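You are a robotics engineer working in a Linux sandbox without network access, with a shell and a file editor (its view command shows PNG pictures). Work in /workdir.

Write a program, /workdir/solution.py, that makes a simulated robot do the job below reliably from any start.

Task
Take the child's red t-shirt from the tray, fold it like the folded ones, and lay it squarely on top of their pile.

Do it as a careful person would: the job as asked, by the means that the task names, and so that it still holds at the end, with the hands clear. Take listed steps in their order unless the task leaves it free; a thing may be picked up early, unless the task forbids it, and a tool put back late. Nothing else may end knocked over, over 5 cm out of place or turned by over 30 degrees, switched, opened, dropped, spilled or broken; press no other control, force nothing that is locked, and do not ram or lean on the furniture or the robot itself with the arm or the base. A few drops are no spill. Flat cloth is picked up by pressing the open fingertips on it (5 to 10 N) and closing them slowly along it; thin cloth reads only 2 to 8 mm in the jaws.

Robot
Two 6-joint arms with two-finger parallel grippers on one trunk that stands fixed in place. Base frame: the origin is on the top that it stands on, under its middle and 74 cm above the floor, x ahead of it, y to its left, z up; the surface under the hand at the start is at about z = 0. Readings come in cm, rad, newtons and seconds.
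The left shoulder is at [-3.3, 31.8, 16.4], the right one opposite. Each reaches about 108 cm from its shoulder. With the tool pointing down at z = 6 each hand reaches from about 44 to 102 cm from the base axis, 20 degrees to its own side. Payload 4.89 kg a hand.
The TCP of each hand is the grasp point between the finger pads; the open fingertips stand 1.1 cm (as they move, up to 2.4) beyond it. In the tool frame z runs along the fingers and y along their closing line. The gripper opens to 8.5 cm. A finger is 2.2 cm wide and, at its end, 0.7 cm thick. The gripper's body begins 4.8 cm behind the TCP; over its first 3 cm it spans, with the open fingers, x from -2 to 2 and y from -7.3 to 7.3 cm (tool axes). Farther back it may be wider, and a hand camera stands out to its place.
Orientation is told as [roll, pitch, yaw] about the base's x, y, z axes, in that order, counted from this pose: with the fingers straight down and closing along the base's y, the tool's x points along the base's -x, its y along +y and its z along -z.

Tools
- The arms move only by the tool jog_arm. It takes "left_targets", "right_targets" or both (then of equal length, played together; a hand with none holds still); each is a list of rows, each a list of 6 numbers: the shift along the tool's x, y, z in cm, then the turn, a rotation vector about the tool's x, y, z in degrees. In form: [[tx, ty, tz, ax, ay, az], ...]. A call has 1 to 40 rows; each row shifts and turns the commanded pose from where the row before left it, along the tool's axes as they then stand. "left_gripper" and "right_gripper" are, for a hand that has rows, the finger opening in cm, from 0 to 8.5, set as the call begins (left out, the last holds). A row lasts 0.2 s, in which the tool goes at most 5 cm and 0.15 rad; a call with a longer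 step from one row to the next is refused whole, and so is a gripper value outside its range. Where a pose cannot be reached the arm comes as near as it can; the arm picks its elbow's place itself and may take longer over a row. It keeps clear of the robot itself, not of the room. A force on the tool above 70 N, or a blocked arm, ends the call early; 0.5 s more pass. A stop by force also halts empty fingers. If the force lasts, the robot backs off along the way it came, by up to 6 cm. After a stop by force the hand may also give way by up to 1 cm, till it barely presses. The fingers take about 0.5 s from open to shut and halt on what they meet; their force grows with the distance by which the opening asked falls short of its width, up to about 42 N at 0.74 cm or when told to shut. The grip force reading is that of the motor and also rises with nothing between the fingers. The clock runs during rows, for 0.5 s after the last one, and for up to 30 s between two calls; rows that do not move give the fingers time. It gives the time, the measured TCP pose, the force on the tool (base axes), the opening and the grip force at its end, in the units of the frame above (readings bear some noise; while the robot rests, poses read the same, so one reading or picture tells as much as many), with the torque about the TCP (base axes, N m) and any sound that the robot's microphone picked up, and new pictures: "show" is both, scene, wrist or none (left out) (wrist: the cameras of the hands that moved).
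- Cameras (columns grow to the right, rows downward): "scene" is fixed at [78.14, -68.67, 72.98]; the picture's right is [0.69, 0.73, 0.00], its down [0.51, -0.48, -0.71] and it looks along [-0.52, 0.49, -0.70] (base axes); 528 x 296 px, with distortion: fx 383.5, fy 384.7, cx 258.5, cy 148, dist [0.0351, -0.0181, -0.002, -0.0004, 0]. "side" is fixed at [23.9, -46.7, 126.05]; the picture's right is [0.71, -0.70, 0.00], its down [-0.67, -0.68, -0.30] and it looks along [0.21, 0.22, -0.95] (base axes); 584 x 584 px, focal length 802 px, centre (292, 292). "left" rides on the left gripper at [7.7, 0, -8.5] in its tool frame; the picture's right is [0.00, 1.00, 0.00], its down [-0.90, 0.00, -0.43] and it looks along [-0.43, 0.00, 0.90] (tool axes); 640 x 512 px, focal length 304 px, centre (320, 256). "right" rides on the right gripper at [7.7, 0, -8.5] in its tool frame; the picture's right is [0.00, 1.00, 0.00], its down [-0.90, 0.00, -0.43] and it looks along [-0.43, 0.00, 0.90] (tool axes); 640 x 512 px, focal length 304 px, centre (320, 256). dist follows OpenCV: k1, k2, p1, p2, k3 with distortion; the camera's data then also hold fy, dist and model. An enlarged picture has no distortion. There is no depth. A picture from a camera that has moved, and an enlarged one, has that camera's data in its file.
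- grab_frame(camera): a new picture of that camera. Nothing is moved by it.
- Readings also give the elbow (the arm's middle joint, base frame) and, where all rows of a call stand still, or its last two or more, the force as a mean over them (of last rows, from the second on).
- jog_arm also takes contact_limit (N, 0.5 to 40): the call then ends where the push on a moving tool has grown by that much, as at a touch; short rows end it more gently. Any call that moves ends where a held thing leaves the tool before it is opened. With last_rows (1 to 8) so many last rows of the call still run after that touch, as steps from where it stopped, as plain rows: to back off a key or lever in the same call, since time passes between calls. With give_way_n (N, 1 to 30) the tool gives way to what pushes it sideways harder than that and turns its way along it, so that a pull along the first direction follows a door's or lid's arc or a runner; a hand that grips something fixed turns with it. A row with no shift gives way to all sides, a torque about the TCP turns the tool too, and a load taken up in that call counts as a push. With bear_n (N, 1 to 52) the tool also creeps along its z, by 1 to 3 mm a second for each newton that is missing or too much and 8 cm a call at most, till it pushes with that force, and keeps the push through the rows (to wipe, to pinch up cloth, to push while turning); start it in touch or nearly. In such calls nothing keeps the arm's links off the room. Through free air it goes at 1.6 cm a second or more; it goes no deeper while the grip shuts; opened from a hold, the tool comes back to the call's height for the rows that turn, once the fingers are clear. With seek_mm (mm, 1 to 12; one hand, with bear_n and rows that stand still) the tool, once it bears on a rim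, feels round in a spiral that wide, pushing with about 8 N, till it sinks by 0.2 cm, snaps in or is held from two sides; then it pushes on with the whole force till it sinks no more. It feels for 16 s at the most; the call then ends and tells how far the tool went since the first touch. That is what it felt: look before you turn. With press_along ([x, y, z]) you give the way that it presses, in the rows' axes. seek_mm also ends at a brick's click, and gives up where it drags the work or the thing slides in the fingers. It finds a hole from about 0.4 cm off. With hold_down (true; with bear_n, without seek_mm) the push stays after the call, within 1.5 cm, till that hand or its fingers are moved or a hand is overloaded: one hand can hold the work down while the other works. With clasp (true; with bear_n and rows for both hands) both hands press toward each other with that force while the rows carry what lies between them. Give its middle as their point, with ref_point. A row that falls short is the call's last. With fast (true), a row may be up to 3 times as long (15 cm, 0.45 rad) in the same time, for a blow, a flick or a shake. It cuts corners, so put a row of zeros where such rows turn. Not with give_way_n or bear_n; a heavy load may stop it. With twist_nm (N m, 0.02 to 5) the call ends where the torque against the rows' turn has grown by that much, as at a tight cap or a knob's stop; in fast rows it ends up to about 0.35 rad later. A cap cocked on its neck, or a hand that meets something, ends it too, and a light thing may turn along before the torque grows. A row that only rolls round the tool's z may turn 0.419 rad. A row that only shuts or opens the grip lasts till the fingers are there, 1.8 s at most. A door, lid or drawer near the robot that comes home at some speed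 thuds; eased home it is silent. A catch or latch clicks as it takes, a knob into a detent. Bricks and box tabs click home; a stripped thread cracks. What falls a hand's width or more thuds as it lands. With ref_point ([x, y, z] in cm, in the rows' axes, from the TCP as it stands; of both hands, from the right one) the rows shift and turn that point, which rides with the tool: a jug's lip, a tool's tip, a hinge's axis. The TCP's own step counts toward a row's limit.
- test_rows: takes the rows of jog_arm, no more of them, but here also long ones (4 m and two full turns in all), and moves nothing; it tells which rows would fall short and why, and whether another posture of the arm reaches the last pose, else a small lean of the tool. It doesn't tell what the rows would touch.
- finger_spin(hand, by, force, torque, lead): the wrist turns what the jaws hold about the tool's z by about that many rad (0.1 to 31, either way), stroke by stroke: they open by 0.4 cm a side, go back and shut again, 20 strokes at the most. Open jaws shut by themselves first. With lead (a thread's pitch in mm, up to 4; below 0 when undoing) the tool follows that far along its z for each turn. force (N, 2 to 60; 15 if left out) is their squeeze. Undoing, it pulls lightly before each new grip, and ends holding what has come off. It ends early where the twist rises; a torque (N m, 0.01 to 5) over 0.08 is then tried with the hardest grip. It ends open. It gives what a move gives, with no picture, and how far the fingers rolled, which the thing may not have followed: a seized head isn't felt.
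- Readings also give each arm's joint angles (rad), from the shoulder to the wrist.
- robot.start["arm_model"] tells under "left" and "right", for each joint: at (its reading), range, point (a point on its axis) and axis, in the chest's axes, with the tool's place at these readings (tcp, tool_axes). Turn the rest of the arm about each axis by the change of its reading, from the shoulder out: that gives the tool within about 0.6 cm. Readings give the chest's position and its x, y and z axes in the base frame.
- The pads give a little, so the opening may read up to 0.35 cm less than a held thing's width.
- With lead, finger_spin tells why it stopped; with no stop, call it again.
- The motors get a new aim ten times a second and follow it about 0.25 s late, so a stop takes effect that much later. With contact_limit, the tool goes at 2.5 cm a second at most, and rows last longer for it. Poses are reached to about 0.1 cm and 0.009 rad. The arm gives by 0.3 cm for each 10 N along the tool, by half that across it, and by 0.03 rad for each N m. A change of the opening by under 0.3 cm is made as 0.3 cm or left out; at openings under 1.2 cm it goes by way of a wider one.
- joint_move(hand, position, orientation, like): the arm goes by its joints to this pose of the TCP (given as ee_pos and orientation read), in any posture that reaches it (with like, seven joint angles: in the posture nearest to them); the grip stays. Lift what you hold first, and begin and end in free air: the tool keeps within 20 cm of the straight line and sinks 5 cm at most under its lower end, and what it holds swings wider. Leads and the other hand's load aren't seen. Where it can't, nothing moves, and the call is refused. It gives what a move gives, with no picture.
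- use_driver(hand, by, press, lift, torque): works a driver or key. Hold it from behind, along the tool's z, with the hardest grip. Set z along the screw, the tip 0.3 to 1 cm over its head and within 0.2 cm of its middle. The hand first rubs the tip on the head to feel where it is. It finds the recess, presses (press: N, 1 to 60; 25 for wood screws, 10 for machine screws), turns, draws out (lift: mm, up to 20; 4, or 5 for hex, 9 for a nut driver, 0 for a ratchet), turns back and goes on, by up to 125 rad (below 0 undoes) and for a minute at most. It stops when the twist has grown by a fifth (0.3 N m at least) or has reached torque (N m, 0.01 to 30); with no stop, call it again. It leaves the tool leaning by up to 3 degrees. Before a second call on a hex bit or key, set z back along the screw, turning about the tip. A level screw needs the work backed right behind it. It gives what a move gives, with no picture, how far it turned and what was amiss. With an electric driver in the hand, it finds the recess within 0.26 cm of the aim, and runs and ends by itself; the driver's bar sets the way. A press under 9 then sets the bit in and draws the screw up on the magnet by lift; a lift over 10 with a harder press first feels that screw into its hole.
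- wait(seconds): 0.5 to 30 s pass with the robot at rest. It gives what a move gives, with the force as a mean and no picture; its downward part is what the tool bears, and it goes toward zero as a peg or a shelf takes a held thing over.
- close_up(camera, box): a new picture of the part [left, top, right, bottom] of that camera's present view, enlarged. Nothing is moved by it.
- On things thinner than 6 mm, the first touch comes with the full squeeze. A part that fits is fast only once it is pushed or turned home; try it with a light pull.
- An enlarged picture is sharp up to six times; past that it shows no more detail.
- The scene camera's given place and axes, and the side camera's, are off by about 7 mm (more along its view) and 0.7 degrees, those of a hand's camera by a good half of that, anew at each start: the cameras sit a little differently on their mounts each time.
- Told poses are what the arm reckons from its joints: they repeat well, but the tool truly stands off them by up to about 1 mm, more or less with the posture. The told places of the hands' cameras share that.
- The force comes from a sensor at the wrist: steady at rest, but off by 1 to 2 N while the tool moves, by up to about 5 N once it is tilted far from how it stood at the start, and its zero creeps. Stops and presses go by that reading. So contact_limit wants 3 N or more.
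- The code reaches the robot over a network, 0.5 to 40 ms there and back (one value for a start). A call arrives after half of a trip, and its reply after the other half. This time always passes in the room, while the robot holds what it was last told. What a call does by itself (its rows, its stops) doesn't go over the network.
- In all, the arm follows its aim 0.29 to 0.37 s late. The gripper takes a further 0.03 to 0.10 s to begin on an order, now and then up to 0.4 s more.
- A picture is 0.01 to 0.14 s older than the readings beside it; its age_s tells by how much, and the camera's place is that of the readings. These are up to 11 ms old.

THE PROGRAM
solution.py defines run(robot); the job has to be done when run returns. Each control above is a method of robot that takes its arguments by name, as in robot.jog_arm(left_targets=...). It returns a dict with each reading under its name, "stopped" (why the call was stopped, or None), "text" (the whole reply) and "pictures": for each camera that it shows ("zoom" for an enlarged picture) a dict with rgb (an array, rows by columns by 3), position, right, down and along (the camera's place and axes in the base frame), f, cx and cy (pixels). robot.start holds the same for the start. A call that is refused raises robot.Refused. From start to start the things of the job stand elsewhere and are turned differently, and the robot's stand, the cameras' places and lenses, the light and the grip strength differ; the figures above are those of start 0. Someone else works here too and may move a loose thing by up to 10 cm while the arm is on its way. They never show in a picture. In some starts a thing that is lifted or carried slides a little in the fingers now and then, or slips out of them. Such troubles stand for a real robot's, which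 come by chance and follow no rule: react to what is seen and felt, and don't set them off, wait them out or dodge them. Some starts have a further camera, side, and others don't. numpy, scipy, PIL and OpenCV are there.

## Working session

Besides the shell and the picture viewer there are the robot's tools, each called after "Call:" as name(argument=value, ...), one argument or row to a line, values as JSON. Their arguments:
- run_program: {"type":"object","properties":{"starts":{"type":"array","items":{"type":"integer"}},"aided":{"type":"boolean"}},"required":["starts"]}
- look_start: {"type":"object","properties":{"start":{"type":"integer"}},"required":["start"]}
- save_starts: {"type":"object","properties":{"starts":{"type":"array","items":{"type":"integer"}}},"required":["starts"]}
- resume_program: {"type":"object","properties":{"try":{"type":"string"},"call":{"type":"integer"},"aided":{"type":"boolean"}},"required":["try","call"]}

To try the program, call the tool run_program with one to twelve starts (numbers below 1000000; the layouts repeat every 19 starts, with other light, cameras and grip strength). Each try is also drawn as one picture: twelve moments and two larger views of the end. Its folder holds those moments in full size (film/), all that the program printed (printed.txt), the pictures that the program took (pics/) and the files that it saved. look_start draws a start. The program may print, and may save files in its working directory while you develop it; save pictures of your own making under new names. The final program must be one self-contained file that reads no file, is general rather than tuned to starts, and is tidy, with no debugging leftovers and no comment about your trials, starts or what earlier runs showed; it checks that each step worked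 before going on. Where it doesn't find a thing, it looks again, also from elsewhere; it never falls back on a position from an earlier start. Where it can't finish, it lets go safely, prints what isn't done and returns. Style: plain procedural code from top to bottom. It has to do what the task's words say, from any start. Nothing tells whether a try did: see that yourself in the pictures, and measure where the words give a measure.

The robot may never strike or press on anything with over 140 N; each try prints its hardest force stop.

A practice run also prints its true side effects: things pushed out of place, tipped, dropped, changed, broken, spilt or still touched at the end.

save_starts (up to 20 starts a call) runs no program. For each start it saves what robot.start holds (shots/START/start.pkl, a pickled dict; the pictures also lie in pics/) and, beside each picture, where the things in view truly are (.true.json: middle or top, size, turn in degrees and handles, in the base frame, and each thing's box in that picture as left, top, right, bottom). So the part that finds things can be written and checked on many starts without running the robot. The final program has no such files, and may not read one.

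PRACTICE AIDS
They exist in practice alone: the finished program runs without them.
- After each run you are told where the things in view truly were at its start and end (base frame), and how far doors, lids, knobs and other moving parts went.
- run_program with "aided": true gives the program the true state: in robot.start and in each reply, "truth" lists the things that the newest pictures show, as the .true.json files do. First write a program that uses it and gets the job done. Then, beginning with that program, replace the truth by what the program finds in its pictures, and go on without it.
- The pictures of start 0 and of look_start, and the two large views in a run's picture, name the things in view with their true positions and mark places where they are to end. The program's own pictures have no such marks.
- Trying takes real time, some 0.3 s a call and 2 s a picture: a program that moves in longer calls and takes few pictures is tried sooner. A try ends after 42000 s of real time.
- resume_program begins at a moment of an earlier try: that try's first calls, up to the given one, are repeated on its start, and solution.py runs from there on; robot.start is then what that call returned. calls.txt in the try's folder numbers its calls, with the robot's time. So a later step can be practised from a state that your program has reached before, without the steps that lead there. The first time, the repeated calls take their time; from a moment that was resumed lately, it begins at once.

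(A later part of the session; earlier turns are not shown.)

View /tmp/m.png

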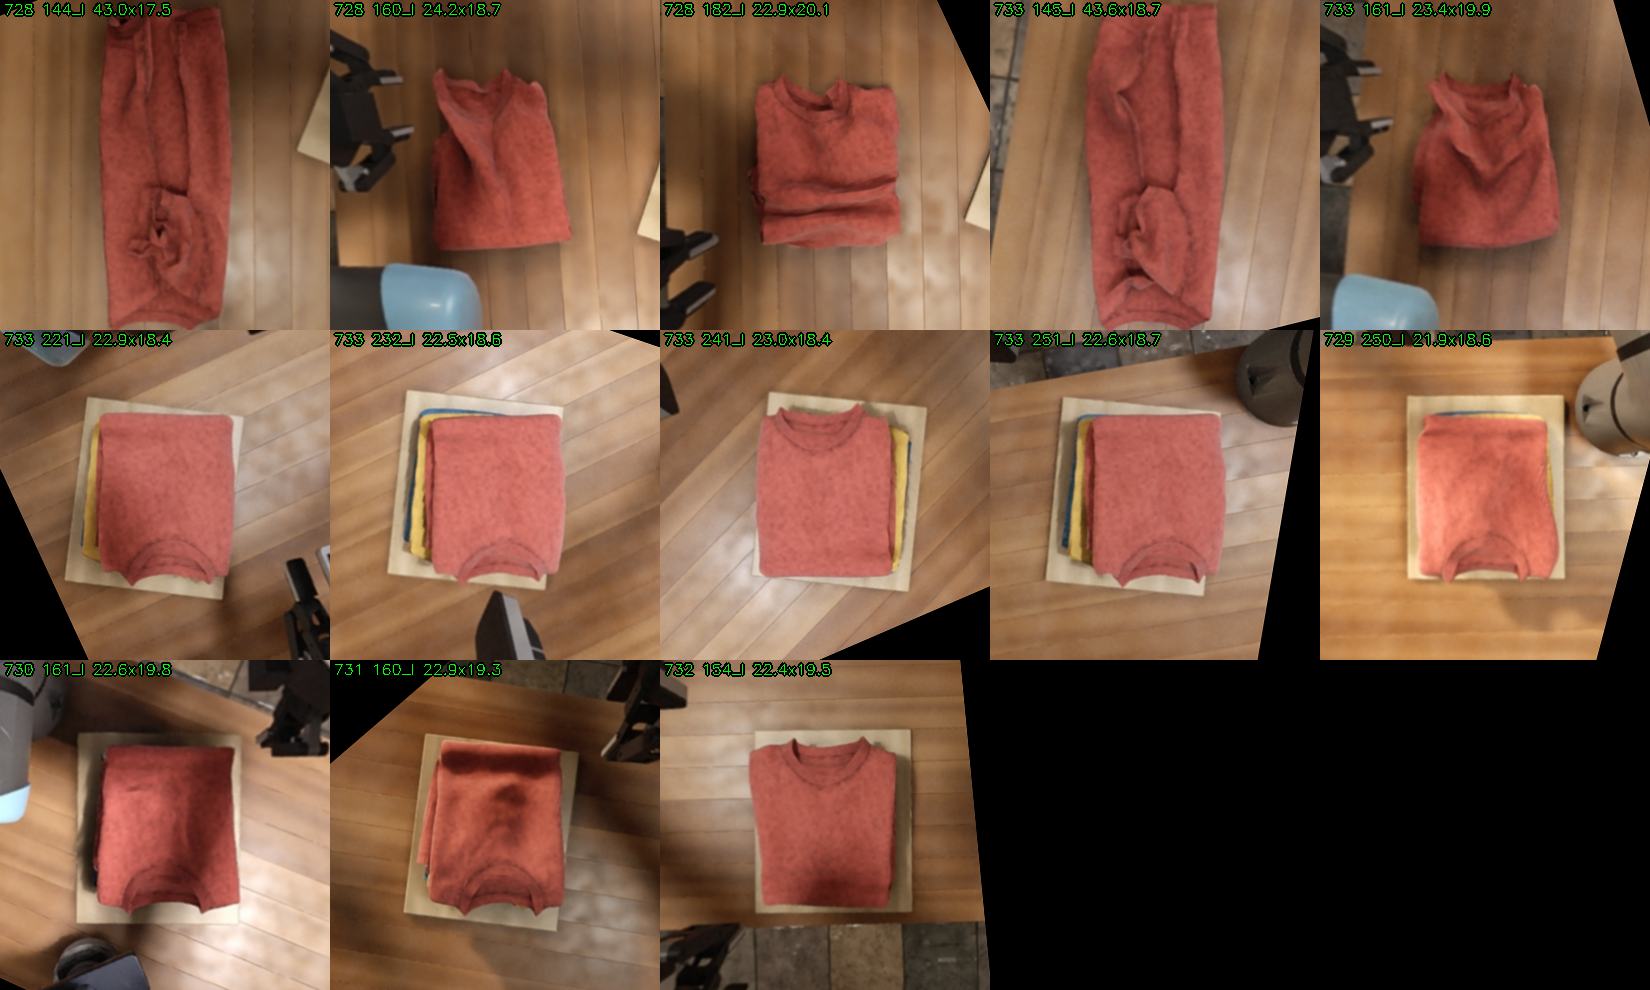

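```bash
cd /workdir; cat dev/p1_arms.py
```

```text
"""Take the red t-shirt from its tray, fold it and lay it on the pile of folded ones.

Both hands shake the shirt out by its sleeves and lay it flat on its face by its hem. One hand folds
the sides in; both fold the collar over to the hem, and carry the bundle to the pile by its fold.
Where they cannot both reach the pile, its board is slid out for that and back again. All places
come from the hands' cameras. Lengths are in cm; angles are in rad unless they are called degrees.
"""
import contextlib
import functools
import itertools

import cv2
import numpy as np
from scipy import ndimage
from scipy.spatial import cKDTree
from scipy.spatial.transform import Rotation

HANDS = ("left", "right")
OTHER = {"left": "right", "right": "left"}
UP = np.array([0.0, 0.0, 1.0])

# The robot: two mirrored six-joint arms and the camera mast between them.
MIRROR = {"left": -1, "right": 1}
SHOULDER = {"left": np.array([6.0, 42.0, 16.4]), "right": np.array([6.0, -42.0, 16.4])}
BASE_LINE = 3.0
UPPER_ARM, FOREARM, WRIST_OFFSET, WRIST, TOOL = 42.5, 39.2, 13.35, 10.0, 24.2
JOINT_LOW = np.array([-2.967, -1.658, 0.035, -1.152, 0.3, -3.054])
JOINT_HIGH = np.array([2.967, 1.955, 2.862, 4.765, 2.84, 3.054])
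MAST = (np.array([[0.3, 0.0, 8.0], [0.0, 0.0, 0.0]]), np.array([[-17.0, 0.0, 82.0], [0.0, 0.0, 5.0]]),
        np.array([1.8, 5.4]))
LINK_RADII = np.array([7.6, 6.0, 5.0, 6.1, 4.3, 4.6, 4.1, 4.0, 1.9, 2.5, 1.4])
KEEP_OFF = 2.6
TOOL_DOWN = np.diag([-1.0, 1.0, -1.0])
FINGERTIP, FINGER_WIDTH = 2.4, 2.2
CAMERA_PLACE = np.array([7.7, 0.0, -8.5])
CAMERA_AXES = np.array([[0.0, 1.0, 0.0], [-0.903, 0.0, -0.429], [-0.429, 0.0, 0.903]])
FOCAL, PICTURE_MIDDLE = 303.8, np.array([320.0, 256.0])
WIDE_OPEN = 8.5
TUCKED = np.array([0.0, -0.62, 2.0, 1.38, np.pi / 2, 0.0])
PARKED = np.array([-1.9, -0.3, 1.85, 1.55, np.pi / 2, 0.0])

# The things: the heights of the tray's rim and of the pile, the board under the pile and where and how hard it
# is pressed, the hue from which on cloth counts as red, and about how long and wide a shirt is, flat and folded.
TRAY_RIM, PILE_HEIGHT = 3.0, 5.0
BOARD, BOARD_HEIGHT, BOARD_INSET, BOARD_PRESS = np.array([28.0, 24.0]), 0.8, 0.9, 15
RIM = np.array([spot for spot in itertools.product(np.linspace(-0.5, 0.5, 9), repeat=2) if 0.5 in np.abs(spot)])
RED = 0.22
BODY, FOLDED, TOLERANCE = np.array([44.0, 32.0]), np.array([23.0, 18.5]), 2.5

# Planning: the step between tool orientations, the grid of the reach maps, the heights of a pinch, the costs
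# of having to slide the board and of a dead end, and after how many setbacks the job is given up.
NOTCH = np.radians(15)
REACH_HALF, REACH_CELL, REACH_LEVELS = 102, 3.0, np.linspace(0.5, 45.5, 4)
APPROACH = (16.0, 12.0, 8.0, 4.0, 0.4)
PINCH = len(APPROACH) - 1
SLIDE_COST, DEAD_END, MOST_SETBACKS = 35, 440, 16

# The way of the fingertips that lay the hanging bundle on the pile (along, height), and how far inside its
# fold they take it up and put it down.
LAY = np.array([(-23, 31), (-23, 27), (-21, 23.5), (-16.5, 21), (-12.5, 19), (-9, 16.3), (-5.6, 13),
                (-2.5, 9.5), (0, 6.5)])
CARRY_INSET, CARRY_LEAD = 1.5, 3.2

# The ways of laying the shirt down with two hands, in a frame at the end of the stroke: the corners of the
# stroke (along, height), one side of the outlines that the body and the sleeves come to lie on, and the
# places that both hands, or one of them, must be able to pinch afterwards.
STROKES = {
    "sleeves": {"way": [(-30, 42), (-30, 31.5)], "span": 42, "choices": 24, "both": [(-24.5, 14)], "either": [],
                "body": [(1, 0), (1, 16), (-28, 16), (-28, 0)], "sleeves": [(0, 22), (-5, 20)]},
    "hem": {"way": [(-44.5, 44), (-37.5, 38)], "span": 29, "choices": 24,
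            "both": [(-39.5, 7), (-1, 7)], "either": [(-4, 13.5), (-28, 18.5), (-15, 0)],
            "body": [(1.5, 0), (1.5, 16), (-38, 16), (-43, 6), (-43, 0)],
            "sleeves": [(-25, 20), (-28, 21), (-32, 20.5)]},
    "relay": {"way": [(-12, 42), (-12, 31.5)], "span": 42, "choices": 40, "both": [(0, -21)], "either": [],
              "body": [(3, 0), (3, 16), (-14, 16), (-14, 0)], "sleeves": []},
}

# What is known at the moment: the robot, its last readings and what it has seen.
world = {}


class Setback(Exception):
    """A step did not work out."""


class OutOfShape(Setback):
    """The shirt has to be spread out and folded anew."""


# ---------------------------------------------------------------- geometry

def unit(vector):
    return vector / np.linalg.norm(vector, axis=-1, keepdims=True)


def length(vector):
    return np.linalg.norm(vector, axis=-1)


def dot(a, b):
    return np.einsum("...i,...i->...", a, b)


def wrap(angle):
    return (angle + np.pi) % (2 * np.pi) - np.pi


def heading(vector):
    return np.arctan2(vector[..., 1], vector[..., 0])


def direction(angle):
    return np.stack([np.cos(angle), np.sin(angle)], -1)


def leftward(vector):
    return np.stack([-vector[..., 1], vector[..., 0]], -1)


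def raised(xy, z):
    xy = np.asarray(xy, float)
    return np.concatenate([xy, np.broadcast_to(np.asarray(z, float)[..., None], xy.shape[:-1] + (1,))], -1)


def subdivide(rows, counts):
    """The rows, with the step to each next one cut into so many equal parts."""
    parts = [np.linspace(a, b, int(n) + 1)[1:] for a, b, n in zip(rows, rows[1:], counts)]
    return np.concatenate([np.asarray(rows)[:1]] + parts)


def pick(capsules, index):
    starts, ends, radii = capsules
    return starts[..., index, :], ends[..., index, :], radii[index]


def gap(first, second):
    """The least distance between two sets of capsules (starts, ends, radii)."""
    u, v = (first[1] - first[0])[..., :, None, :], (second[1] - second[0])[..., None, :, :]
    w = first[0][..., :, None, :] - second[0][..., None, :, :]
    uu, vv, uv, uw, vw = dot(u, u), dot(v, v), dot(u, v), dot(u, w), dot(v, w)
    s = np.clip((uv * vw - vv * uw) / np.maximum(uu * vv - uv * uv, 1e-9), 0, 1)
    t = np.clip((uv * s + vw) / vv, 0, 1)
    s = np.clip((uv * t - uw) / uu, 0, 1)
    squared = dot(w, w) + s * (s * uu + 2 * uw) + t * (t * vv - 2 * vw) - 2 * s * t * uv
    return (np.sqrt(np.maximum(squared, 0)) - first[2][:, None] - second[2]).min((-1, -2))


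# ---------------------------------------------------------------- the arms

def arm_plane(hand, pan):
    """The level directions along the arm and toward the side on which its wrist is set off."""
    out = raised(direction(MIRROR[hand] * pan), 0)
    return out, MIRROR[hand] * np.cross(UP, out)


def skeleton(hand, q):
    """The elbow, the wrist's points, the TCP, the tool's axes and the arm's side at joint angles q."""
    out, side = arm_plane(hand, q[..., 0])
    lift, bend, pitch, swing, spin = (q[..., i, None] for i in range(1, 6))
    elbow = SHOULDER[hand] + UPPER_ARM * (np.sin(lift) * out + np.cos(lift) * UP)
    wrist = elbow + FOREARM * (np.sin(lift + bend) * out + np.cos(lift + bend) * UP)
    droop = lift + bend - pitch
    link = np.cos(droop) * out - np.sin(droop) * UP
    z = np.cos(swing) * side - np.sin(swing) * (np.cos(droop) * UP + np.sin(droop) * out)
    x = -np.cos(spin) * link - MIRROR[hand] * np.sin(spin) * np.cross(z, link)
    knee = wrist + WRIST_OFFSET * side
    root = knee + WRIST * link
    return elbow, wrist, knee, root, root + TOOL * z, np.stack([x, np.cross(z, x), z], -1), side


def tool_pose(hand, q):
    return skeleton(hand, q)[4:6]


def joints_for(hand, tcp, axes):
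    """The joint angles for a pose of the tool; NaN where it is out of reach."""
    x, z = axes[..., 0], axes[..., 2]
    root = tcp - TOOL * z - SHOULDER[hand]
    with np.errstate(invalid="ignore", divide="ignore"):
        pan = wrap(MIRROR[hand] * heading(root) - np.arcsin(WRIST_OFFSET / length(root[..., :2])))
        out, side = arm_plane(hand, pan)
        droop = np.arctan2(-dot(z, out), -z[..., 2])
        link = np.cos(droop)[..., None] * out - np.sin(droop)[..., None] * UP
        reach, rise = dot(root - WRIST * link, out), (root - WRIST * link)[..., 2]
        bend = np.arccos((reach ** 2 + rise ** 2 - UPPER_ARM ** 2 - FOREARM ** 2) / (2 * UPPER_ARM * FOREARM))
        lift = np.arctan2(reach, rise) - np.arctan2(FOREARM * np.sin(bend), UPPER_ARM + FOREARM * np.cos(bend))
        spin = MIRROR[hand] * np.arctan2(-dot(np.cross(z, link), x), -dot(link, x))
        pitch = wrap(lift + bend - droop - 1.8) + 1.8
        return np.stack([pan, lift, bend, pitch, np.arccos(dot(z, side)), spin], -1)


def links(hand, q):
    """The arm as capsules: foot, shoulder, upper arm, elbow, forearm, wrist (3), camera, knuckles, tips."""
    elbow, wrist, knee, root, tcp, axes, side = skeleton(hand, q)
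    x, y, z = np.moveaxis(axes, -1, 0)
    shoulder = np.broadcast_to(SHOULDER[hand], tcp.shape)
    ends = [(shoulder * [1, 1, 0], shoulder + UP), (shoulder, shoulder + 14.1 * side),
            (shoulder + 13.9 * side, elbow + 13.9 * side), (elbow + 15.7 * side, elbow - side),
            (elbow + 0.7 * side, wrist + 0.7 * side), (wrist - 1.6 * side, knee),
            (knee + 0.24 * (knee - root), root), (root - 2.1 * z, tcp - 9 * z),
            (tcp - 12 * z + 4 * x, tcp - 10.5 * z + 8.2 * x),
            (tcp - 6 * z - 5 * y, tcp - 6 * z + 5 * y), (tcp - 4.2 * y, tcp + 4.2 * y)]
    return np.stack([a for a, _ in ends], -2), np.stack([b for _, b in ends], -2), LINK_RADII


def clearance(hand, q, other_q=None):
    """How far the arm is from its limits, the table, the robot's body and the other arm."""
    arm = links(hand, q)
    moving, wrist = pick(arm, slice(2, None)), pick(arm, slice(5, None))
    lowest = np.minimum(arm[0], arm[1])[..., 2] - LINK_RADII
    room = [gap(wrist, pick(arm, slice(0, 3))) - world["keep_off"], gap(moving, MAST) - world["keep_off"],
            lowest[..., 2:9].min(-1) - 5.5, lowest[..., 9] - 1,
            40 * (np.minimum(q - JOINT_LOW, JOINT_HIGH - q).min(-1) - 0.02), 20 * (q[..., 2] - 0.22)]
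    if other_q is not None:
        room.append(gap(moving, links(OTHER[hand], other_q)) - world["keep_off"])
    return np.nan_to_num(np.min(room, 0), nan=-99)


def shortfall(room, wanted):
    """The square of what the room lacks."""
    return np.clip(wanted - room, 0, None) ** 2


def crowding(room):
    """What it costs to have so little clearance."""
    return 0.5 * shortfall(room, 3) + 100 * (room < 0)


def leaning(closing, side, ahead, twist):
    """Tool axes for jaws that close along a heading, leant across and along that line, then twisted."""
    angles = np.stack(np.broadcast_arrays(side, ahead, closing + twist - np.pi / 2), -1)
    turn = Rotation.from_euler("yxz", angles.reshape(-1, 3)).as_matrix()
    return turn.reshape(angles.shape[:-1] + (3, 3)) @ TOOL_DOWN


def pose(hand):
    reading = world["reading"]
    turn = Rotation.from_euler("xyz", reading[hand + "_orientation"]).as_matrix()
    return np.array(reading[hand + "_ee_pos"], float), turn @ TOOL_DOWN


def joints(hand):
    return np.delete(world["reading"][hand + "_joint angles"], 2)


def jog(rows, grip=None, **options):
    """One call of jog_arm with rows for each hand that is named."""
    for hand, targets in rows.items():
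        options[hand + "_targets"] = np.asarray(targets, float).tolist()
        if grip is not None:
            options[hand + "_gripper"] = float(grip)
    world["reading"] = world["robot"].jog_arm(**options)
    return world["reading"]["stopped"]


def stay(hands, rows, grip=None, **options):
    return jog({hand: np.zeros((rows, 6)) for hand in hands}, grip, **options)


def follow(paths, step=4.5, grip=None, **options):
    """Move the hands together through their lists of poses."""
    paths = {hand: [pose(hand)] + list(path) for hand, path in paths.items()}
    rows = {hand: [] for hand in paths}
    for leg in range(len(next(iter(paths.values()))) - 1):
        moves = {}
        for hand, path in paths.items():
            (start, axes), (end, end_axes) = path[leg:leg + 2]
            moves[hand] = end - start, axes, Rotation.from_matrix(axes.T @ end_axes).as_rotvec()
        count = int(max(max(length(shift) / step, length(turn) / 0.145) for shift, _, turn in moves.values())) + 1
        for (hand, (shift, axes, turn)), k in itertools.product(moves.items(), range(count)):
            axes = axes @ Rotation.from_rotvec(turn * k / count).as_matrix()
            rows[hand].append(np.r_[axes.T @ shift, np.degrees(turn)] / count)
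    for first in range(0, len(next(iter(rows.values()))), 40):
        stopped = jog({hand: part[first:first + 40] for hand, part in rows.items()}, grip, **options)
        if stopped or "out of reach" in world["reading"]["text"]:
            break
    for hand, path in paths.items():
        if length(pose(hand)[0] - path[-1][0]) > 1.5 and not (stopped and "contact_limit" in options):
            raise Setback(f"the {hand} hand did not get where it was to go ({stopped or 'out of reach'})")


def poses(ways, part=slice(None)):
    """The lists of poses for this part of the hands' ways, which are given in joint angles."""
    return {hand: list(zip(*tool_pose(hand, way[part]))) for hand, way in ways.items()}


def free_route(hand, start, goal, other):
    """Joint angles along a clear way past the other arm, direct or by way of the tucked arm; else None."""
    if np.abs(goal - start).max() < 0.01:
        return np.array([start])
    floor = min(tool_pose(hand, np.array([start, goal]))[0][:, 2].min() - 1.5, 20)
    needed = min(clearance(hand, start, other) - 0.2, max(clearance(hand, goal, other), 0) - 0.2, 1.5)
    if clearance(hand, goal, other) < needed:
        return None
    tucked = np.array([TUCKED + q * [1, 0, 0, 0, 0, 1] for q in (start, goal)])
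    shares, best = np.linspace(0, 1, 6), None
    ways = [[start, start + a * (tucked[0] - start), goal + b * (tucked[1] - goal), goal]
            for a, b in itertools.product(shares, shares)]
    random = np.random.default_rng(0)
    detours = [[start, *(tucked + random.uniform(0, 0.9, (2, 1)) ** 2 * ([start, goal] - tucked) + shift), goal]
               for shift in random.normal(size=(200, 2, 6)) * [0.4, 0.15, 0.2, 0.3, 0.3, 0.4]]
    for batch in (ways, detours):
        for way in map(np.array, batch):
            steps = np.abs(np.diff(way, axis=0)).max(1)
            if best is None or steps.sum() < best[0]:
                route = subdivide(way, np.ceil(steps / 0.05))
                if clearance(hand, route, other).min() >= needed and tool_pose(hand, route)[0][:, 2].min() >= floor:
                    best = steps.sum(), route
        if best:
            return best[1]
    return None


def even_rows(hand, route):
    """The route thinned out to poses that are one full row apart."""
    fine = subdivide(route, np.full(len(route) - 1, 4))
    tcp, axes = tool_pose(hand, fine)
    turns = Rotation.from_matrix(np.swapaxes(axes[:-1], 1, 2) @ axes[1:]).magnitude()
    effort = np.r_[0, np.cumsum(np.maximum(length(np.diff(tcp, axis=0)) / 4.3, turns / 0.138) + 1e-6)]
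    marks = np.linspace(0, effort[-1], int(effort[-1]) + 2)[1:]
    return np.stack([np.interp(marks, effort, angle) for angle in fine.T], -1)


def travel(goals):
    """Take both empty hands to their joint angles, one by one. One arm may first have to wait aside."""
    now = {hand: joints(hand) for hand in HANDS}
    asides = [goals] + [dict.fromkeys(HANDS, TUCKED + [pan, 0, 0, 0, 0, 0]) for pan in (-1.9, -1.0, -2.6, 0.0)]
    for aside, (first, second) in itertools.product(asides, itertools.permutations(HANDS)):
        legs = [(first, now[first], aside[first], now[second]), (second, now[second], goals[second], aside[first]),
                (first, aside[first], goals[first], goals[second])]
        routes = list(itertools.takewhile(lambda route: route is not None, itertools.starmap(free_route, legs)))
        if len(routes) == len(legs):
            for (hand, *_), route in zip(legs, routes):
                if len(route) > 1:
                    follow(poses({hand: even_rows(hand, route)}), grip=WIDE_OPEN)
            return
    raise Setback("the arms have no clear way")
```

```bash
cd /workdir; cat dev/p2_look.py dev/p3_find.py; cat dev/shirts.py | head -30
```

```text
# ---------------------------------------------------------------- looking

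def camera_pose(tcp, axes):
    return tcp + axes @ CAMERA_PLACE, CAMERA_AXES @ np.swapaxes(axes, -1, -2)


def to_pixels(eye, axes, points, focal=FOCAL, middle=PICTURE_MIDDLE):
    local = (points - eye[..., None, :]) @ np.swapaxes(axes, -1, -2)
    return focal * local[..., :2] / np.maximum(local[..., 2:], 1e-3) + middle


def in_sight(hand, q, other_q, points):
    """Which of the points the hand's camera sees, past its fingers, the arms and the mast."""
    eye, axes = camera_pose(*tool_pose(hand, q))
    column, row = np.moveaxis(to_pixels(eye, axes, points), -1, 0)
    aside = np.abs(column - PICTURE_MIDDLE[0])
    seen = (aside < 315) & (row > 4) & ((row < 296) | (aside < 80) & (row < 440))
    rays = (*np.broadcast_arrays(eye[..., None, None, :], points[:, None, :]), np.zeros(1))
    for starts, ends, radii in (pick(links(hand, q), slice(0, 6)), links(OTHER[hand], other_q), MAST):
        seen &= gap(rays, (starts[..., None, :, :], ends[..., None, :, :], radii)) > 0
    return seen


def shown(view, places, z=0.0):
    return in_sight(view["hand"], view["q"], view["other_q"], raised(places, z))


def sample(view, layer, places, z=0.0):
    """The values of one of the view's layers at these places."""
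    pixels = to_pixels(view["eye"], view["axes"], raised(places, z), *view["lens"])
    return ndimage.map_coordinates(view[layer], np.moveaxis(pixels[..., ::-1], -1, 0), order=1, mode="nearest")


def take_picture(hand, close_up_of=None):
    """A picture with its camera's place. Its layers for red and for yellow are near 0 on wood or white."""
    if close_up_of is None:
        picture = world["robot"].grab_frame(camera=hand)["pictures"][hand]
    else:
        middle = to_pixels(*camera_pose(*pose(hand)), close_up_of[None])[0].clip(80, 2 * PICTURE_MIDDLE - 81)
        box = np.r_[middle - 80, middle + 80].astype(int).tolist()
        picture = world["robot"].close_up(camera=hand, box=box)["pictures"]["zoom"]
    axes = np.array([picture["right"], picture["down"], picture["along"]], float)
    red, green, blue = np.moveaxis(cv2.GaussianBlur(picture["rgb"].astype("f4"), (0, 0), 0.8) + 4, -1, 0)
    hue, light = np.log(red * blue / green ** 2), np.log(red * green * blue) / 3
    return {"red": hue, "yellow": -hue * np.exp(light) / 160, "warmth": np.log(red / blue), "brown": red - blue,
            "light": light, "eye": picture["position"] + world["offsets"][hand] @ axes, "axes": axes,
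            "lens": (picture["f"], np.array([picture["cx"], picture["cy"]])),
            "hand": hand, "q": joints(hand), "other_q": joints(OTHER[hand])}


def calibrate(hand):
    """Note how far the hand's camera sits off its told place, from two pictures that are half a turn apart."""
    eye = np.array([32.0, -8.0 * MIRROR[hand], 52.0])
    axes = leaning(np.arange(16) * np.pi / 8, np.arcsin(-CAMERA_AXES[2, 0]), 0, 0)
    q = joints_for(hand, eye - axes @ CAMERA_PLACE, axes).reshape(2, 8, 6)
    cost = np.nan_to_num(crowding(clearance(hand, q, PARKED)) + np.abs(q[..., 5]), nan=999).sum(0)
    views = []
    for goal in q[:, cost.argmin()]:
        travel({hand: goal, OTHER[hand]: PARKED})
        views.append(take_picture(hand))
    lights = [sample(view, "light", square(eye[:2], 16, 0.2)) for view in views]
    details = [ndimage.gaussian_filter(light, 1) - ndimage.gaussian_filter(light, 6) for light in lights]
    fits = cv2.matchTemplate(details[1], details[0][20:-20, 20:-20], cv2.TM_CCOEFF_NORMED)
    shift = 0.2 * (np.array(np.unravel_index(fits.argmax(), fits.shape)) - 20)
    print("   calibrate", hand, (shift / 2).round(2), fits.max().round(2))  # DEV
    if fits.max() > 0.25:
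        world["offsets"][hand] = views[0]["axes"] @ raised(shift / 2, 0)


def viewpoint(places, avoid):
    """The hand and both arms' joint angles for a view of these places from well above, and not from those to avoid."""
    middle = (places.min(0) + places.max(0)) / 2
    offsets = [radius * direction(angle) for radius in (9, 18, 30, 45) for angle in np.arange(8) * np.pi / 4]
    eyes = np.array([raised(middle + offset, z) for offset in [0] + offsets for z in (46, 54, 62)])
    aims = unit(raised(middle, 0) - eyes)
    slants = Rotation.from_rotvec(np.cross(-UP, aims) / np.sinc(np.arccos(-aims[:, 2:]) / np.pi)).as_matrix()
    rolls = leaning(np.arange(16) * np.pi / 8, 0.2, 0, 0)
    axes = (slants[:, None] @ rolls).reshape(-1, 3, 3)
    eyes = eyes.repeat(len(rolls), 0)
    slant_cost = 14 * (length(eyes[:, :2] - middle) / eyes[:, 2]) ** 2 + 0.03 * eyes[:, 2]
    slant_cost += sum(20 * (length(eyes - eye) < 14) for eye in avoid)
    choices = []
    for hand in HANDS:
        q = joints_for(hand, eyes - axes @ CAMERA_PLACE, axes)
        for other_q in (joints(OTHER[hand]), PARKED):
            cost = slant_cost + crowding(clearance(hand, q, other_q)) + 0.8 * np.abs(q - joints(hand)).max(1)
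            cost += 0.8 * np.abs(other_q - joints(OTHER[hand])).max()
            fit = np.flatnonzero(cost < 100)
            cost = cost[fit] + 60 * (~in_sight(hand, q[fit], other_q, raised(places, 0))).mean(1)
            choices += [(cost[k], hand, q[fit[k]], other_q) for k in np.argsort(cost)[:1]]
    if not choices:
        raise Setback("no camera can be brought to look")
    _, hand, q, other_q = min(choices, key=lambda choice: choice[0])
    return hand, {hand: q, OTHER[hand]: other_q}


def disc(middle, radius):
    """Some places that stand for a round patch."""
    return middle + np.concatenate([share * radius * direction(np.arange(count) * 2 * np.pi / count)
                                    for share, count in ((0, 1), (0.55, 7), (1, 16))])


# ---------------------------------------------------------------- finding the table, the tray and the pile

def frame(middle, along, size=(0.0, 0.0)):
    """A level frame or box. Its first coordinate runs along, its second one to the left of that."""
    along = unit(np.asarray(along, float))
    return {"middle": np.asarray(middle, float), "along": along, "axes": np.array([along, leftward(along)]),
            "size": np.asarray(size, float)}


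def to_frame(box, places):
    return (places - box["middle"]) @ box["axes"].T


def from_frame(box, local):
    return box["middle"] + np.asarray(local, float) @ box["axes"]


def depth_in(box, places):
    """How far the places are inside the box; below 0 outside it."""
    out = np.abs(to_frame(box, places)) - box["size"] / 2
    return -np.minimum(out.max(-1), 0) - length(np.maximum(out, 0))


def angle_between(first, second):
    return wrap(heading(second["along"]) - heading(first["along"]))


def turned(box, toward):
    """The same box, with the one of its four directions that points most nearly this way as its first."""
    quarters = int(np.rint(wrap(heading(toward) - heading(box["along"])) / (np.pi / 2)))
    return frame(box["middle"], direction(heading(box["along"]) + quarters * np.pi / 2), np.roll(box["size"], quarters))


def square(middle, half, cell):
    """A square grid of places."""
    marks = np.arange(-half, half + cell / 2, cell)
    return middle + np.stack(np.meshgrid(marks, marks, indexing="ij"), -1)


def fit_box(places, scores, seed, cell):
    """The rectangle round the seed in which the scores of the places have the greatest sum."""
    jitter = np.random.default_rng(0).uniform(-0.5, 0.5, (scores.size, 2))
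    cells, scores = (places.reshape(-1, 2) - seed) / cell + jitter, scores.ravel()
    zero = int(length(cells).max()) + 2
    best = -np.inf, None
    for angle in np.radians(np.arange(90)):
        box = frame(seed, direction(angle))
        bins = (cells @ box["axes"].T + zero).astype(int)
        bounds = np.full((2, 2), zero) + [-(zero // 8), zero // 8]
        for axis in (0, 1, 0, 1):
            between = (bins[:, 1 - axis] > bounds[1 - axis, 0]) & (bins[:, 1 - axis] <= bounds[1 - axis, 1])
            total = np.cumsum(np.bincount(bins[between, axis], scores[between], 2 * zero))
            bounds[axis] = total[:zero].argmin(), zero + total[zero:].argmax()
        gain = total[bounds[1, 1]] - total[bounds[1, 0]]
        if gain > best[0]:
            edges = (bounds + 1 - zero) * cell
            best = gain, frame(from_frame(box, edges.mean(1)), box["along"], edges[:, 1] - edges[:, 0])
    return best[1]


def find_table(views):
    """The table's top: the rectangle that is as brown as the wood on which the robot stands."""
    places = square(0, 110, 1.0).reshape(-1, 2)
    stand = (np.abs(places[:, 0] - 6) < 16) & (np.abs(places[:, 1]) < 34)
    brown = np.full(len(places), -np.inf)
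    for view in views:
        seen = shown(view, places) & (length(places - view["eye"][:2]) < 85)
        if (seen & stand).sum() > 100:
            values = sample(view, "brown", places)
            brown[seen] = np.maximum(brown, values / np.median(values[seen & stand]))[seen]
    known = np.isfinite(brown)
    if not known.any():
        raise Setback("the table is not to be seen")
    divide = (1 + np.percentile(brown[known], 20)) / 2
    return fit_box(places, np.where(known, np.clip(5 * (brown - divide), -1, 1), -0.02), np.zeros(2), 1.0)


def find_patch(views, colour, z):
    """The middle of the largest red or yellow patch on the table; else None."""
    places = square(0, 110, 1.0)
    on_table = depth_in(world["table"], places) > 0
    best = 60, None
    for view in views:
        mask = on_table & (sample(view, colour, places, z) > 0.25)
        mask[mask] = shown(view, places[mask], z)
        labels, count = ndimage.label(ndimage.binary_opening(mask, iterations=2))
        for label in range(1, count + 1):
            if (labels == label).sum() > best[0]:
                best = (labels == label).sum(), places[labels == label].mean(0)
    return best[1]


def find_tray(view, seed):
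    """The tray's rim: the box round the seed that is paler than the wood next to it; else None."""
    places = square(seed, 30, 0.5)
    known = depth_in(world["table"], places) > 0
    known[known] = shown(view, places[known], TRAY_RIM)
    tan = sample(view, "warmth", places, TRAY_RIM) - 0.2 * sample(view, "light", places, TRAY_RIM)
    red, away = sample(view, "red", places, TRAY_RIM) > 0.15, length(places - seed)
    inner, outer = tan[known & ~red & (away < 12)], tan[known & ~red & (away > 22)]
    if min(len(inner), len(outer)) < 100 or np.median(outer) - np.median(inner) < 0.08:
        return None
    tan = np.where(red & (away < 15), np.median(inner), np.where(known, tan, np.median(outer)))
    return fit_box(places, ndimage.gaussian_filter(tan, 7) - tan - 0.01, seed, 0.5)


def find_board(view, guess):
    """How plainly the pile's board shows, and its frame: the outline near the guess that is palest inside."""
    marks = np.linspace(-0.44, 0.44, 9)
    rim = np.concatenate([(0.5 + 1j * marks) * 1j ** quarter for quarter in range(4)])
    rim, outs = rim.real * BOARD[0] + 1j * rim.imag * BOARD[1], 1j ** np.arange(4).repeat(len(marks))
    view = dict(view, tan=view["warmth"] - 0.2 * view["light"])
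    middle, angle = guess["middle"], heading(guess["along"])
    for step, count in ((1.0, 11), (0.4, 4), (0.15, 4)):
        middles = square(middle, step * count, step).reshape(-1, 2)
        angles = angle + 0.06 * step * np.arange(-count, count + 1)
        edges = np.exp(1j * angles)[:, None, None] * (rim + np.outer((1, -1), outs) * (0.25 + 0.6 * step))
        tan = sample(view, "tan", middles[:, None, None, None] + np.stack([edges.real, edges.imag], -1), BOARD_HEIGHT)
        fits = np.clip((tan[:, :, 0] - tan[:, :, 1]) / 0.2, -0.3, 1).mean(-1)
        place, turn = np.unravel_index(fits.argmax(), fits.shape)
        middle, angle = middles[place], angles[turn]
    print("   board", middle.round(1), np.degrees(angle).round(1), fits.max().round(2))  # DEV
    return fits.max(), frame(middle, direction(angle), BOARD)


def seams(view, places, z):
    """How strongly fine dark lines show at the places of a grid with cells of 0.2 cm."""
    light = sample(view, "light", places, z)
    return ndimage.gaussian_filter(ndimage.grey_closing(light, size=7) - light, 1)


def find_pile(view):
    """The top shirt of the pile, pointing from its collar to its folded end; None if it is not in sight."""
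    z = PILE_HEIGHT - 0.4
    seed = find_patch([view], "yellow", z)
    if seed is None:
        return None
    places = square(seed, 20, 0.25)
    hue = sample(view, "red", places, z)
    divide = (np.median(hue[length(places - seed) < 6]) + np.median(hue[length(places - seed) > 17])) / 2
    box = fit_box(places, np.clip(12 * (divide - hue), -1, 1), seed, 0.25)
    if not shown(view, from_frame(box, square(0, 0.5, 0.25).reshape(-1, 2) * box["size"]), z).all():
        return None
    ends = [turned(box, direction(heading(box["along"]) + quarter * np.pi / 2)) for quarter in range(4)]
    box = max(ends, key=lambda end: seams(view, from_frame(
        end, square([4.6 - end["size"][0] / 2, 0], 3.2, 0.2)), z).mean())
    collar, rounding = 0.9, 1.4
    return frame(from_frame(box, (-collar / 2, 0)), box["along"], box["size"] + (collar + rounding, rounding))
"""Old top views of the shirt as views of the real program (no joint data)."""
import sys,glob,json; sys.path[:0]=['/workdir','/workdir/dev']
import numpy as np,cv2,solution as S
def load(f):
    j=json.load(open(f[:-3]+'json')); im=cv2.imread(f)[...,::-1]
    red,green,blue=np.moveaxis(cv2.GaussianBlur(im.astype('f4'),(0,0),.8)+4,-1,0)
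    h=np.log(red * blue / green ** 2)
    return {"red":h,"yellow":-h*np.cbrt(red*green*blue)/160,"hue": np.log(red * blue / green ** 2), "warmth": np.log(red / blue), "brown": red - blue,"light": np.log(red * green * blue) / 3,
      'eye':np.array(j['position']),'axes':np.array([j['right'],j['down'],j['along']]),'name':f,'lens':(j['f'],np.array([j['cx'],j['cy']]))}
def series(run): return sorted(glob.glob(f'/workdir/runs/{run}/pics/*_left.png'))[1:]
```

```bash
cd /workdir; sed -n 1,150p dev/p4_plan.py; sed -n 318,349p dev/p4_plan.py;  sed -n 410,516p dev/p4_plan.py
```

```text
# ---------------------------------------------------------------- planning

def map_reach(hand):
    """What it costs the hand, in leaning and crowding, to have its fingertips at each place and level."""
    tips = np.stack([raised(square(0, REACH_HALF, REACH_CELL), z) for z in REACH_LEVELS], 2)
    costs = np.full(tips.shape[:-1], 60.0)
    for notches, bearing in [(0, 0)] + list(itertools.product(range(1, 6), np.arange(12) * np.pi / 6)):
        axes = leaning(bearing, 0, notches * NOTCH, 0)
        lean_cost = np.where(tips[..., 2] < 5, 2 if notches < 3 else 4, 0.5) * notches ** 2
        q = joints_for(hand, tips - FINGERTIP * axes[:, 2], axes) * [1, 1, 1, 1, 1, 0]
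        open_cells = np.isfinite(q).all(-1) & (lean_cost < costs)
        cost = lean_cost[open_cells] + crowding(clearance(hand, q[open_cells], PARKED))
        costs[open_cells] = np.minimum(costs[open_cells], cost)
    return costs


def reach_cost(hand, tips):
    cells = (tips - [-REACH_HALF, -REACH_HALF, REACH_LEVELS[0]]) / [REACH_CELL, REACH_CELL, np.diff(REACH_LEVELS)[0]]
    return ndimage.map_coordinates(world["reach"][hand], np.moveaxis(cells, -1, 0), order=1, mode="nearest")


def level_line(first, second):
    """The line between two places on the table, as a capsule."""
    first, second = np.broadcast_arrays(raised(first[..., None, :2], 0), raised(second[..., None, :2], 0.01))
    return first, second, np.zeros(1)


def tangle_cost(left, right):
    """What it costs that the arms come near each other, or cross, with the hands at these places."""
    return 0.08 * shortfall(gap(level_line(SHOULDER["left"], left), level_line(SHOULDER["right"], right)), 20)


def pair_cost(left, right):
    return reach_cost("left", left) + reach_cost("right", right) + tangle_cost(left, right)


def snag_cost(first, second, margin=8):
    """What it costs that cloth hanging between two places comes near the mast or an arm's foot."""
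    feet = np.array([[0, 0, 0], *(SHOULDER[hand] * [1, 1, 0] for hand in HANDS)])
    room = gap(level_line(first, second), (feet, feet - [[9, 0, 0], [1, 0, 0], [1, 0, 0]], np.array([2, 8, 8])))
    return 0.1 * shortfall(room, margin) + 100 * (room < 0)


def depth_in_tray(places):
    return depth_in(world["tray"], places) if world["tray"] else np.full(places.shape[:-1], -np.inf)


def table_depth(places):
    """How far the places are inside the part of the table that the robot and the tray leave free."""
    feet = [length(places) - 7] + [length(places - SHOULDER[hand][:2]) - 9 for hand in HANDS]
    return np.min([depth_in(world["table"], places), -depth_in_tray(places), *feet], 0)


def free_depth(places):
    """How far the places are inside the bare part of the table."""
    return np.minimum(table_depth(places), -depth_in(dict(world["pile"], size=BOARD), places) - 0.5)


def ground(place):
    """The height of what the fingers meet under the cloth at this place."""
    return PILE_HEIGHT * (depth_in(world["pile"], place) > -1)


def stroke_lines(kind, span, sense):
    """The ways of the two hands' fingertips through a stroke. Sense 1 has the left hand on the stroke's left."""
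    corners = np.insert(STROKES[kind]["way"] + [(-1.5, 2), (0, 1)], 1, 1, axis=1)
    line = subdivide(corners, np.ceil(length(np.diff(corners, axis=0)) / 4.5))
    return np.array([line * [1, side * span / 2, 1] for side in (sense, -sense)])


def best_sites(kind, span, sense):
    """Frames in which a stroke could end, each with its cost, the best first.

    Two hands cannot carry the bundle past the mast, so the shirt had better lie on the pile's side of that.
    """
    stroke, lines = STROKES[kind], stroke_lines(kind, span, sense)
    middles = square(0, REACH_HALF, 2.0).reshape(-1, 2)
    middles = middles[free_depth(middles) > 0]
    alongs = np.tile(direction(np.radians(np.arange(0, 360, 5))), (len(middles), 1))
    middles, cost = middles.repeat(72, 0), np.zeros(len(alongs))

    def placed(along, left, z=0.5):
        return raised(middles + along * alongs + left * leftward(alongs), z)

    if kind != "relay":
        cost += 40 * ((placed(-12, 0)[:, 0] - BASE_LINE) * (world["pile"]["middle"][0] - BASE_LINE) < 0)
    outline = subdivide(stroke["body"], np.ceil(length(np.diff(stroke["body"], axis=0)) / 4))
    inner = outline[1::3] * (1, 0.3)
    for (along, left), side in itertools.product(np.r_[outline, inner], (1, -1)):
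        depth = free_depth(placed(along, side * left)[:, :2])
        cost += 0.02 * shortfall(depth, 5) + (4 if kind == "hem" else 1.5) * shortfall(depth, 1)
        middles, alongs, cost = middles[cost < 60], alongs[cost < 60], cost[cost < 60]
    for left, right in np.moveaxis(lines, 1, 0)[::-3]:
        left, right = placed(*left), placed(*right)
        cost += 0.3 * (reach_cost("left", left) + reach_cost("right", right)) + 0.5 * snag_cost(left, right)
        cost += tangle_cost(left, right)
        middles, alongs, cost = middles[cost < 60], alongs[cost < 60], cost[cost < 60]
    for (along, left), side in itertools.product(stroke["sleeves"], (1, -1)):
        depth = free_depth(placed(along, side * left)[:, :2])
        cost += 0.5 * shortfall(depth, 5 if kind == "hem" else 3)
    for (along, left), side in itertools.product(stroke["either"], (1, -1)):
        cost += np.minimum(*(reach_cost(hand, placed(along, side * left)) for hand in HANDS))
    for along, left in stroke["both"]:
        left, right = placed(along, sense * left), placed(along, -sense * left)
        cost += pair_cost(left, right) + sum(0.5 * shortfall(free_depth(grip[:, :2]), 4) for grip in (left, right))
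    sites = []
    while len(sites) < stroke["choices"] and cost.size and cost.min() < 90:
        best = cost.argmin()
        sites.append((cost[best], frame(middles[best], alongs[best])))
        difference = length(middles - middles[best]) + 25 * length(alongs - alongs[best])
        cost[difference < (5 if kind == "hem" else 7)] = np.inf
    return sites


def arcs(offsets, start, end, count):
    """The best curved ways between two places, with their costs, for hands that keep these offsets from them.

    An arm cannot sweep past the mast on the far side of it.
    """
    share = np.linspace(0, 1, count)[:, None]
    bends = square(0, 42, 7).reshape(-1, 1, 2)
    ways = (1 - share) * start[:2] + share * end[:2] + 2 * share * (1 - share) * bends
    ways = raised(ways, np.interp(np.arange(count), [0, min(7, count - 1)], [start[2], end[2]]))
    costs = sum(0.4 * reach_cost(hand, ways + offset).sum(1) for hand, offset in offsets.items())
    costs += 0.002 * length(bends[:, 0]) ** 2
    for hand in offsets:
        beyond = np.where(MIRROR[hand] * ways[..., 1] > 0, ways[..., 0] - BASE_LINE, -10)
        costs += 100 * ((beyond.max(1) > 0) & (beyond.min(1) < -25))
    best = np.argsort(costs)[:20]
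    return ways[best], costs[best]


def carry_route(starts, ends, span):
    """The ways of both hands that carry the shirt between them, and their cost."""
    count = max(int(length(ends - starts).max() / 3.8) + 3, 8)
    (left, left_cost), (right, right_cost) = (arcs({hand: 0}, *way, count) for hand, *way in zip(HANDS, starts, ends))
    left, right = np.broadcast_arrays(left[:, None], right)
    costs = snag_cost(left, right) + 0.3 * tangle_cost(left, right) + shortfall(span, length(left - right))
    costs = costs.sum(-1) + left_cost[:, None] + right_cost
    best = np.unravel_index(costs.argmin(), costs.shape)
    return np.array([left[best], right[best]]), costs[best] + 0.1 * count


def postures(hand, tips, closings, aheads, stiffness):
    """The joint angles and their costs for every orientation of the tool at every place of a path.

    The orientations are a grid: jaws this way round or that, and notches of leaning across and along
    the closing line and of twist. Each place has a stiffness against each of the three kinds of notch.
    choices = [(np.inf, None)]
    for team, course in itertools.product(teams, courses):
        tips, closings, *rest = course(team)
        across = raised(leftward(direction(closings)), 0)
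        paths = {hand: (tips + offset * across, closings, *rest) for hand, offset in team.items()}
        lines = [path[0] for path in paths.values()]
        barred = half and max(tangle_cost(*lines).max(), snag_cost(*lines).max()) > 30
        if not barred and all(reach_cost(*task).max() < 55 for task in zip(paths, lines)):
            cost, ways = plan(paths)
            choices.append((cost + 3 * sum(np.allclose(joints(hand), PARKED, atol=0.05) for hand in team), ways))
    return min(choices, key=lambda choice: choice[0])


def plan_fetch(grip):
    """Joint angles for one hand to take the shirt by this grip to where both reach it, and the site; else None."""
    lift = raised(grip, ground(grip)) + np.outer(np.r_[APPROACH, np.linspace(4.5, 38, 9)], UP)

    def course(team, lay, closing):
        ways, costs = arcs(team, lift[-1], lay[0], int(length(lay[0] - lift[-1]) / 3.8) + 3)
        tips = np.concatenate([lift, ways[(costs + snag_cost(ways, ways, 16).sum(1)).argmin(), 1:-1], lay])
        stiffness = stiffness_along(len(tips), [0.08, 0.08, 0.02], [0.4, 0.4, 0.03])
        return tips, np.full(len(tips), closing), np.zeros(len(tips)), stiffness

    for _, site in sorted(sites_for("sleeves", 1) + sites_for("sleeves", -1), key=lambda site: site[0])[:8]:
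        lays = [np.linspace(*raised(from_frame(site, [(-20, u), (-20, -u)]), (42, 1.5)), 11) for u in (14, -14)]
        ways = plan_course([functools.partial(course, lay=lay, closing=closing)
                            for lay in lays for closing in (0, np.pi / 2)], 0)[1]
        if ways:
            return ways, dict(site, kind=None)
    return None



def swung(pile, shifts, turns, share, local):
    """Where a place on the pile is after this share of a slide, which is a steady turn about a fixed point."""
    reach = share * np.sinc(share * turns / (2 * np.pi)) / np.sinc(turns / (2 * np.pi))
    middles = pile["middle"] @ (1, 1j) + shifts @ (1, 1j) * reach * np.exp(0.5j * turns * (share - 1))
    places = middles + complex(*local) * np.exp(1j * (heading(pile["along"]) + turns * share))
    return np.stack([places.real, places.imag], -1)


def trailed(board, corner, path):
    """The frames that the board goes through as this corner is dragged along a path; the far corner trails."""
    frames = [board]
    for place in path[1:]:
        along = direction(heading(place - from_frame(frames[-1], -corner)) - heading(corner))
        frames.append(frame(place - corner @ [along, leftward(along)], along, BOARD))
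    return frames


def misfit(first, second):
    """About how far apart the same points of two boards are."""
    return np.hypot(length(first["middle"] - second["middle"]), 14 * angle_between(first, second))


def board_room(places, bundle):
    """How far the places are from the table's edge, the robot and the tray, and from the bundle if that is there."""
    return np.minimum(table_depth(places), -depth_in(bundle, places) - 3 if bundle else np.inf)


def way_left(board, goal, bundle):
    """How far the board is from its goal, and more if it is so near the bundle that it is in the fingers' way."""
    room = -depth_in(bundle, from_frame(board, RIM * BOARD)).max() if bundle else np.inf
    return misfit(board, goal) + 0.7 * shortfall(room, 4.5)


def plan_drag(board, goal, bundle, misses):
    """Joint angles to drag a corner of the board toward the goal, the board's frames on the way, and the corner.

    The shut fingers lean outward, clear of the shirts, and press with their lower edge. Corners at
    which they have missed before are less welcome. Gives None if no stroke brings the board nearer.
    """
    shift, turn = goal["middle"] - board["middle"], angle_between(board, goal)
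    shares = np.linspace(0, 1, int(length(shift) / 3 + abs(turn) / 0.16) + 3)
    flip, lean, bearing, lag = (grid.reshape(-1, 1) for grid in np.meshgrid(
        [1, -1], np.arange(2, 5) * NOTCH, np.arange(-5, 6) * NOTCH, [0, 0.5, 1]))
    best = 0.4, None
    for corner in RIM[np.abs(RIM).min(1) > 0.49] * (BOARD - 2 * BOARD_INSET):
        path = swung(board, shift, turn, shares, corner)
        frames = trailed(board, corner, path)
        rooms = np.array([board_room(from_frame(each, RIM * BOARD), bundle) for each in frames])
        gains = way_left(board, goal, bundle) - np.array([way_left(each, goal, bundle) for each in frames])
        gains[np.cumsum((rooms < np.minimum(rooms[0], 0) - 1).any(1)) > 0] = 0
        gains *= 0.5 ** sum(length(miss - path[0]) < 5 for miss in misses)
        turns = np.unwrap([angle_between(board, each) for each in frames])
        aside = bearing - lag * turns
        axes = leaning(heading(corner @ board["axes"]) + turns + aside + flip * np.pi / 2, flip * lean, 0, 0)
        tcp = raised(path, BOARD_HEIGHT) - FINGERTIP * axes[..., 2] + flip[..., None] * FINGER_WIDTH / 2 * axes[..., 0]
        tcp = np.concatenate([tcp[:, :1] + UP - np.outer((15, 10, 5, 0), (1, 1, 1)) * axes[:, :1, :, 2], tcp], 1)
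        axes = np.concatenate([axes[:, :1].repeat(PINCH, 1), axes], 1)
        for hand in HANDS:
            q = joints_for(hand, tcp, axes)
            room = np.where(np.abs(np.diff(q, axis=1, prepend=q[:, :1])).max(-1) < 0.5, clearance(hand, q, PARKED), -1)
            room = np.minimum.accumulate(room, 1)[:, PINCH:]
            doubts = 0.03 * crowding(room) + 0.3 * lag * np.abs(turns) + 0.1 * (lean - 0.7) ** 2
            doubts += 0.06 * np.maximum.accumulate(aside ** 2, 1) + 9 * np.cumsum(np.abs(aside) > 1.6, 1)
            scores = gains * np.clip(1 - doubts, 0, 1) * (room > 0.8)
            option, end = np.unravel_index(scores.argmax(), scores.shape)
            if scores.max() > best[0]:
                best = scores.max(), ({hand: q[option, :PINCH + end + 1]}, frames[:end + 1], path[0])
                note = hand, corner, "lean %d bearing %d lag %.1f flip %d share %.2f room %.1f" % (np.degrees(lean[option, 0]), np.degrees(bearing[option, 0]), lag[option, 0], flip[option, 0], shares[end], room[option, end])  # DEV
    print("      drag", *(note if best[1] else ()))  # DEV
    return best[1]


def board_sites(bundle, pile):
    """Frames to which the pile can be slid so that both hands reach it, with their costs, the best first."""
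    turns = np.radians(np.arange(-130, 131, 10))
    shifts = square(0, 48, 2.0).reshape(-1, 2).repeat(len(turns), 0)
    turns = np.resize(turns, len(shifts))
    cost = 0.2 * length(shifts) + 6 * np.abs(turns)
    corners = raised(from_frame(bundle, [[(9, 7.5)], [(9, -7.5)]]), 0.5)
    side = 7.5 if pair_cost(*corners) < pair_cost(*corners[::-1]) else -7.5
    for along, z in LAY[[1, 5, -1]]:
        cost += pair_cost(*(raised(swung(pile, shifts, turns, 1, (along + 9, left)), z) for left in (side, -side)))
    for local in RIM * (BOARD + 1.6):
        shifts, turns, cost = shifts[cost < 90], turns[cost < 90], cost[cost < 90]
        room = board_room(swung(pile, shifts, turns, np.linspace(0, 1, 9)[:, None], local), bundle)
        cost[(room < np.minimum(room[0], 0) - 0.5).any(0)] = np.inf
        cost += 2 * shortfall(-depth_in(bundle, swung(pile, shifts, turns, 1, local)), 4.5)
    sites = []
    while len(sites) < 4 and cost.size and cost.min() < 90:
        best = cost.argmin()
        along = direction(heading(pile["along"]) + turns[best])
        sites.append((cost[best], frame(pile["middle"] + shifts[best], along, pile["size"])))
        cost[length(shifts - shifts[best]) + 20 * np.abs(turns - turns[best]) < 7] = np.inf
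    return sites


def plan_delivery(bundle, pile):
    """The cost of getting the bundle onto the pile, and the frame in which the pile must stand for that."""
    best = plan_carry(bundle, pile)[0], pile
    for rough_cost, goal in board_sites(bundle, pile) if best[0] > 70 else ():
        if rough_cost + 25 < best[0]:
            cost = rough_cost + plan_carry(bundle, goal)[0]
            best = min(best, (cost, goal), key=lambda choice: choice[0])
    return best
```

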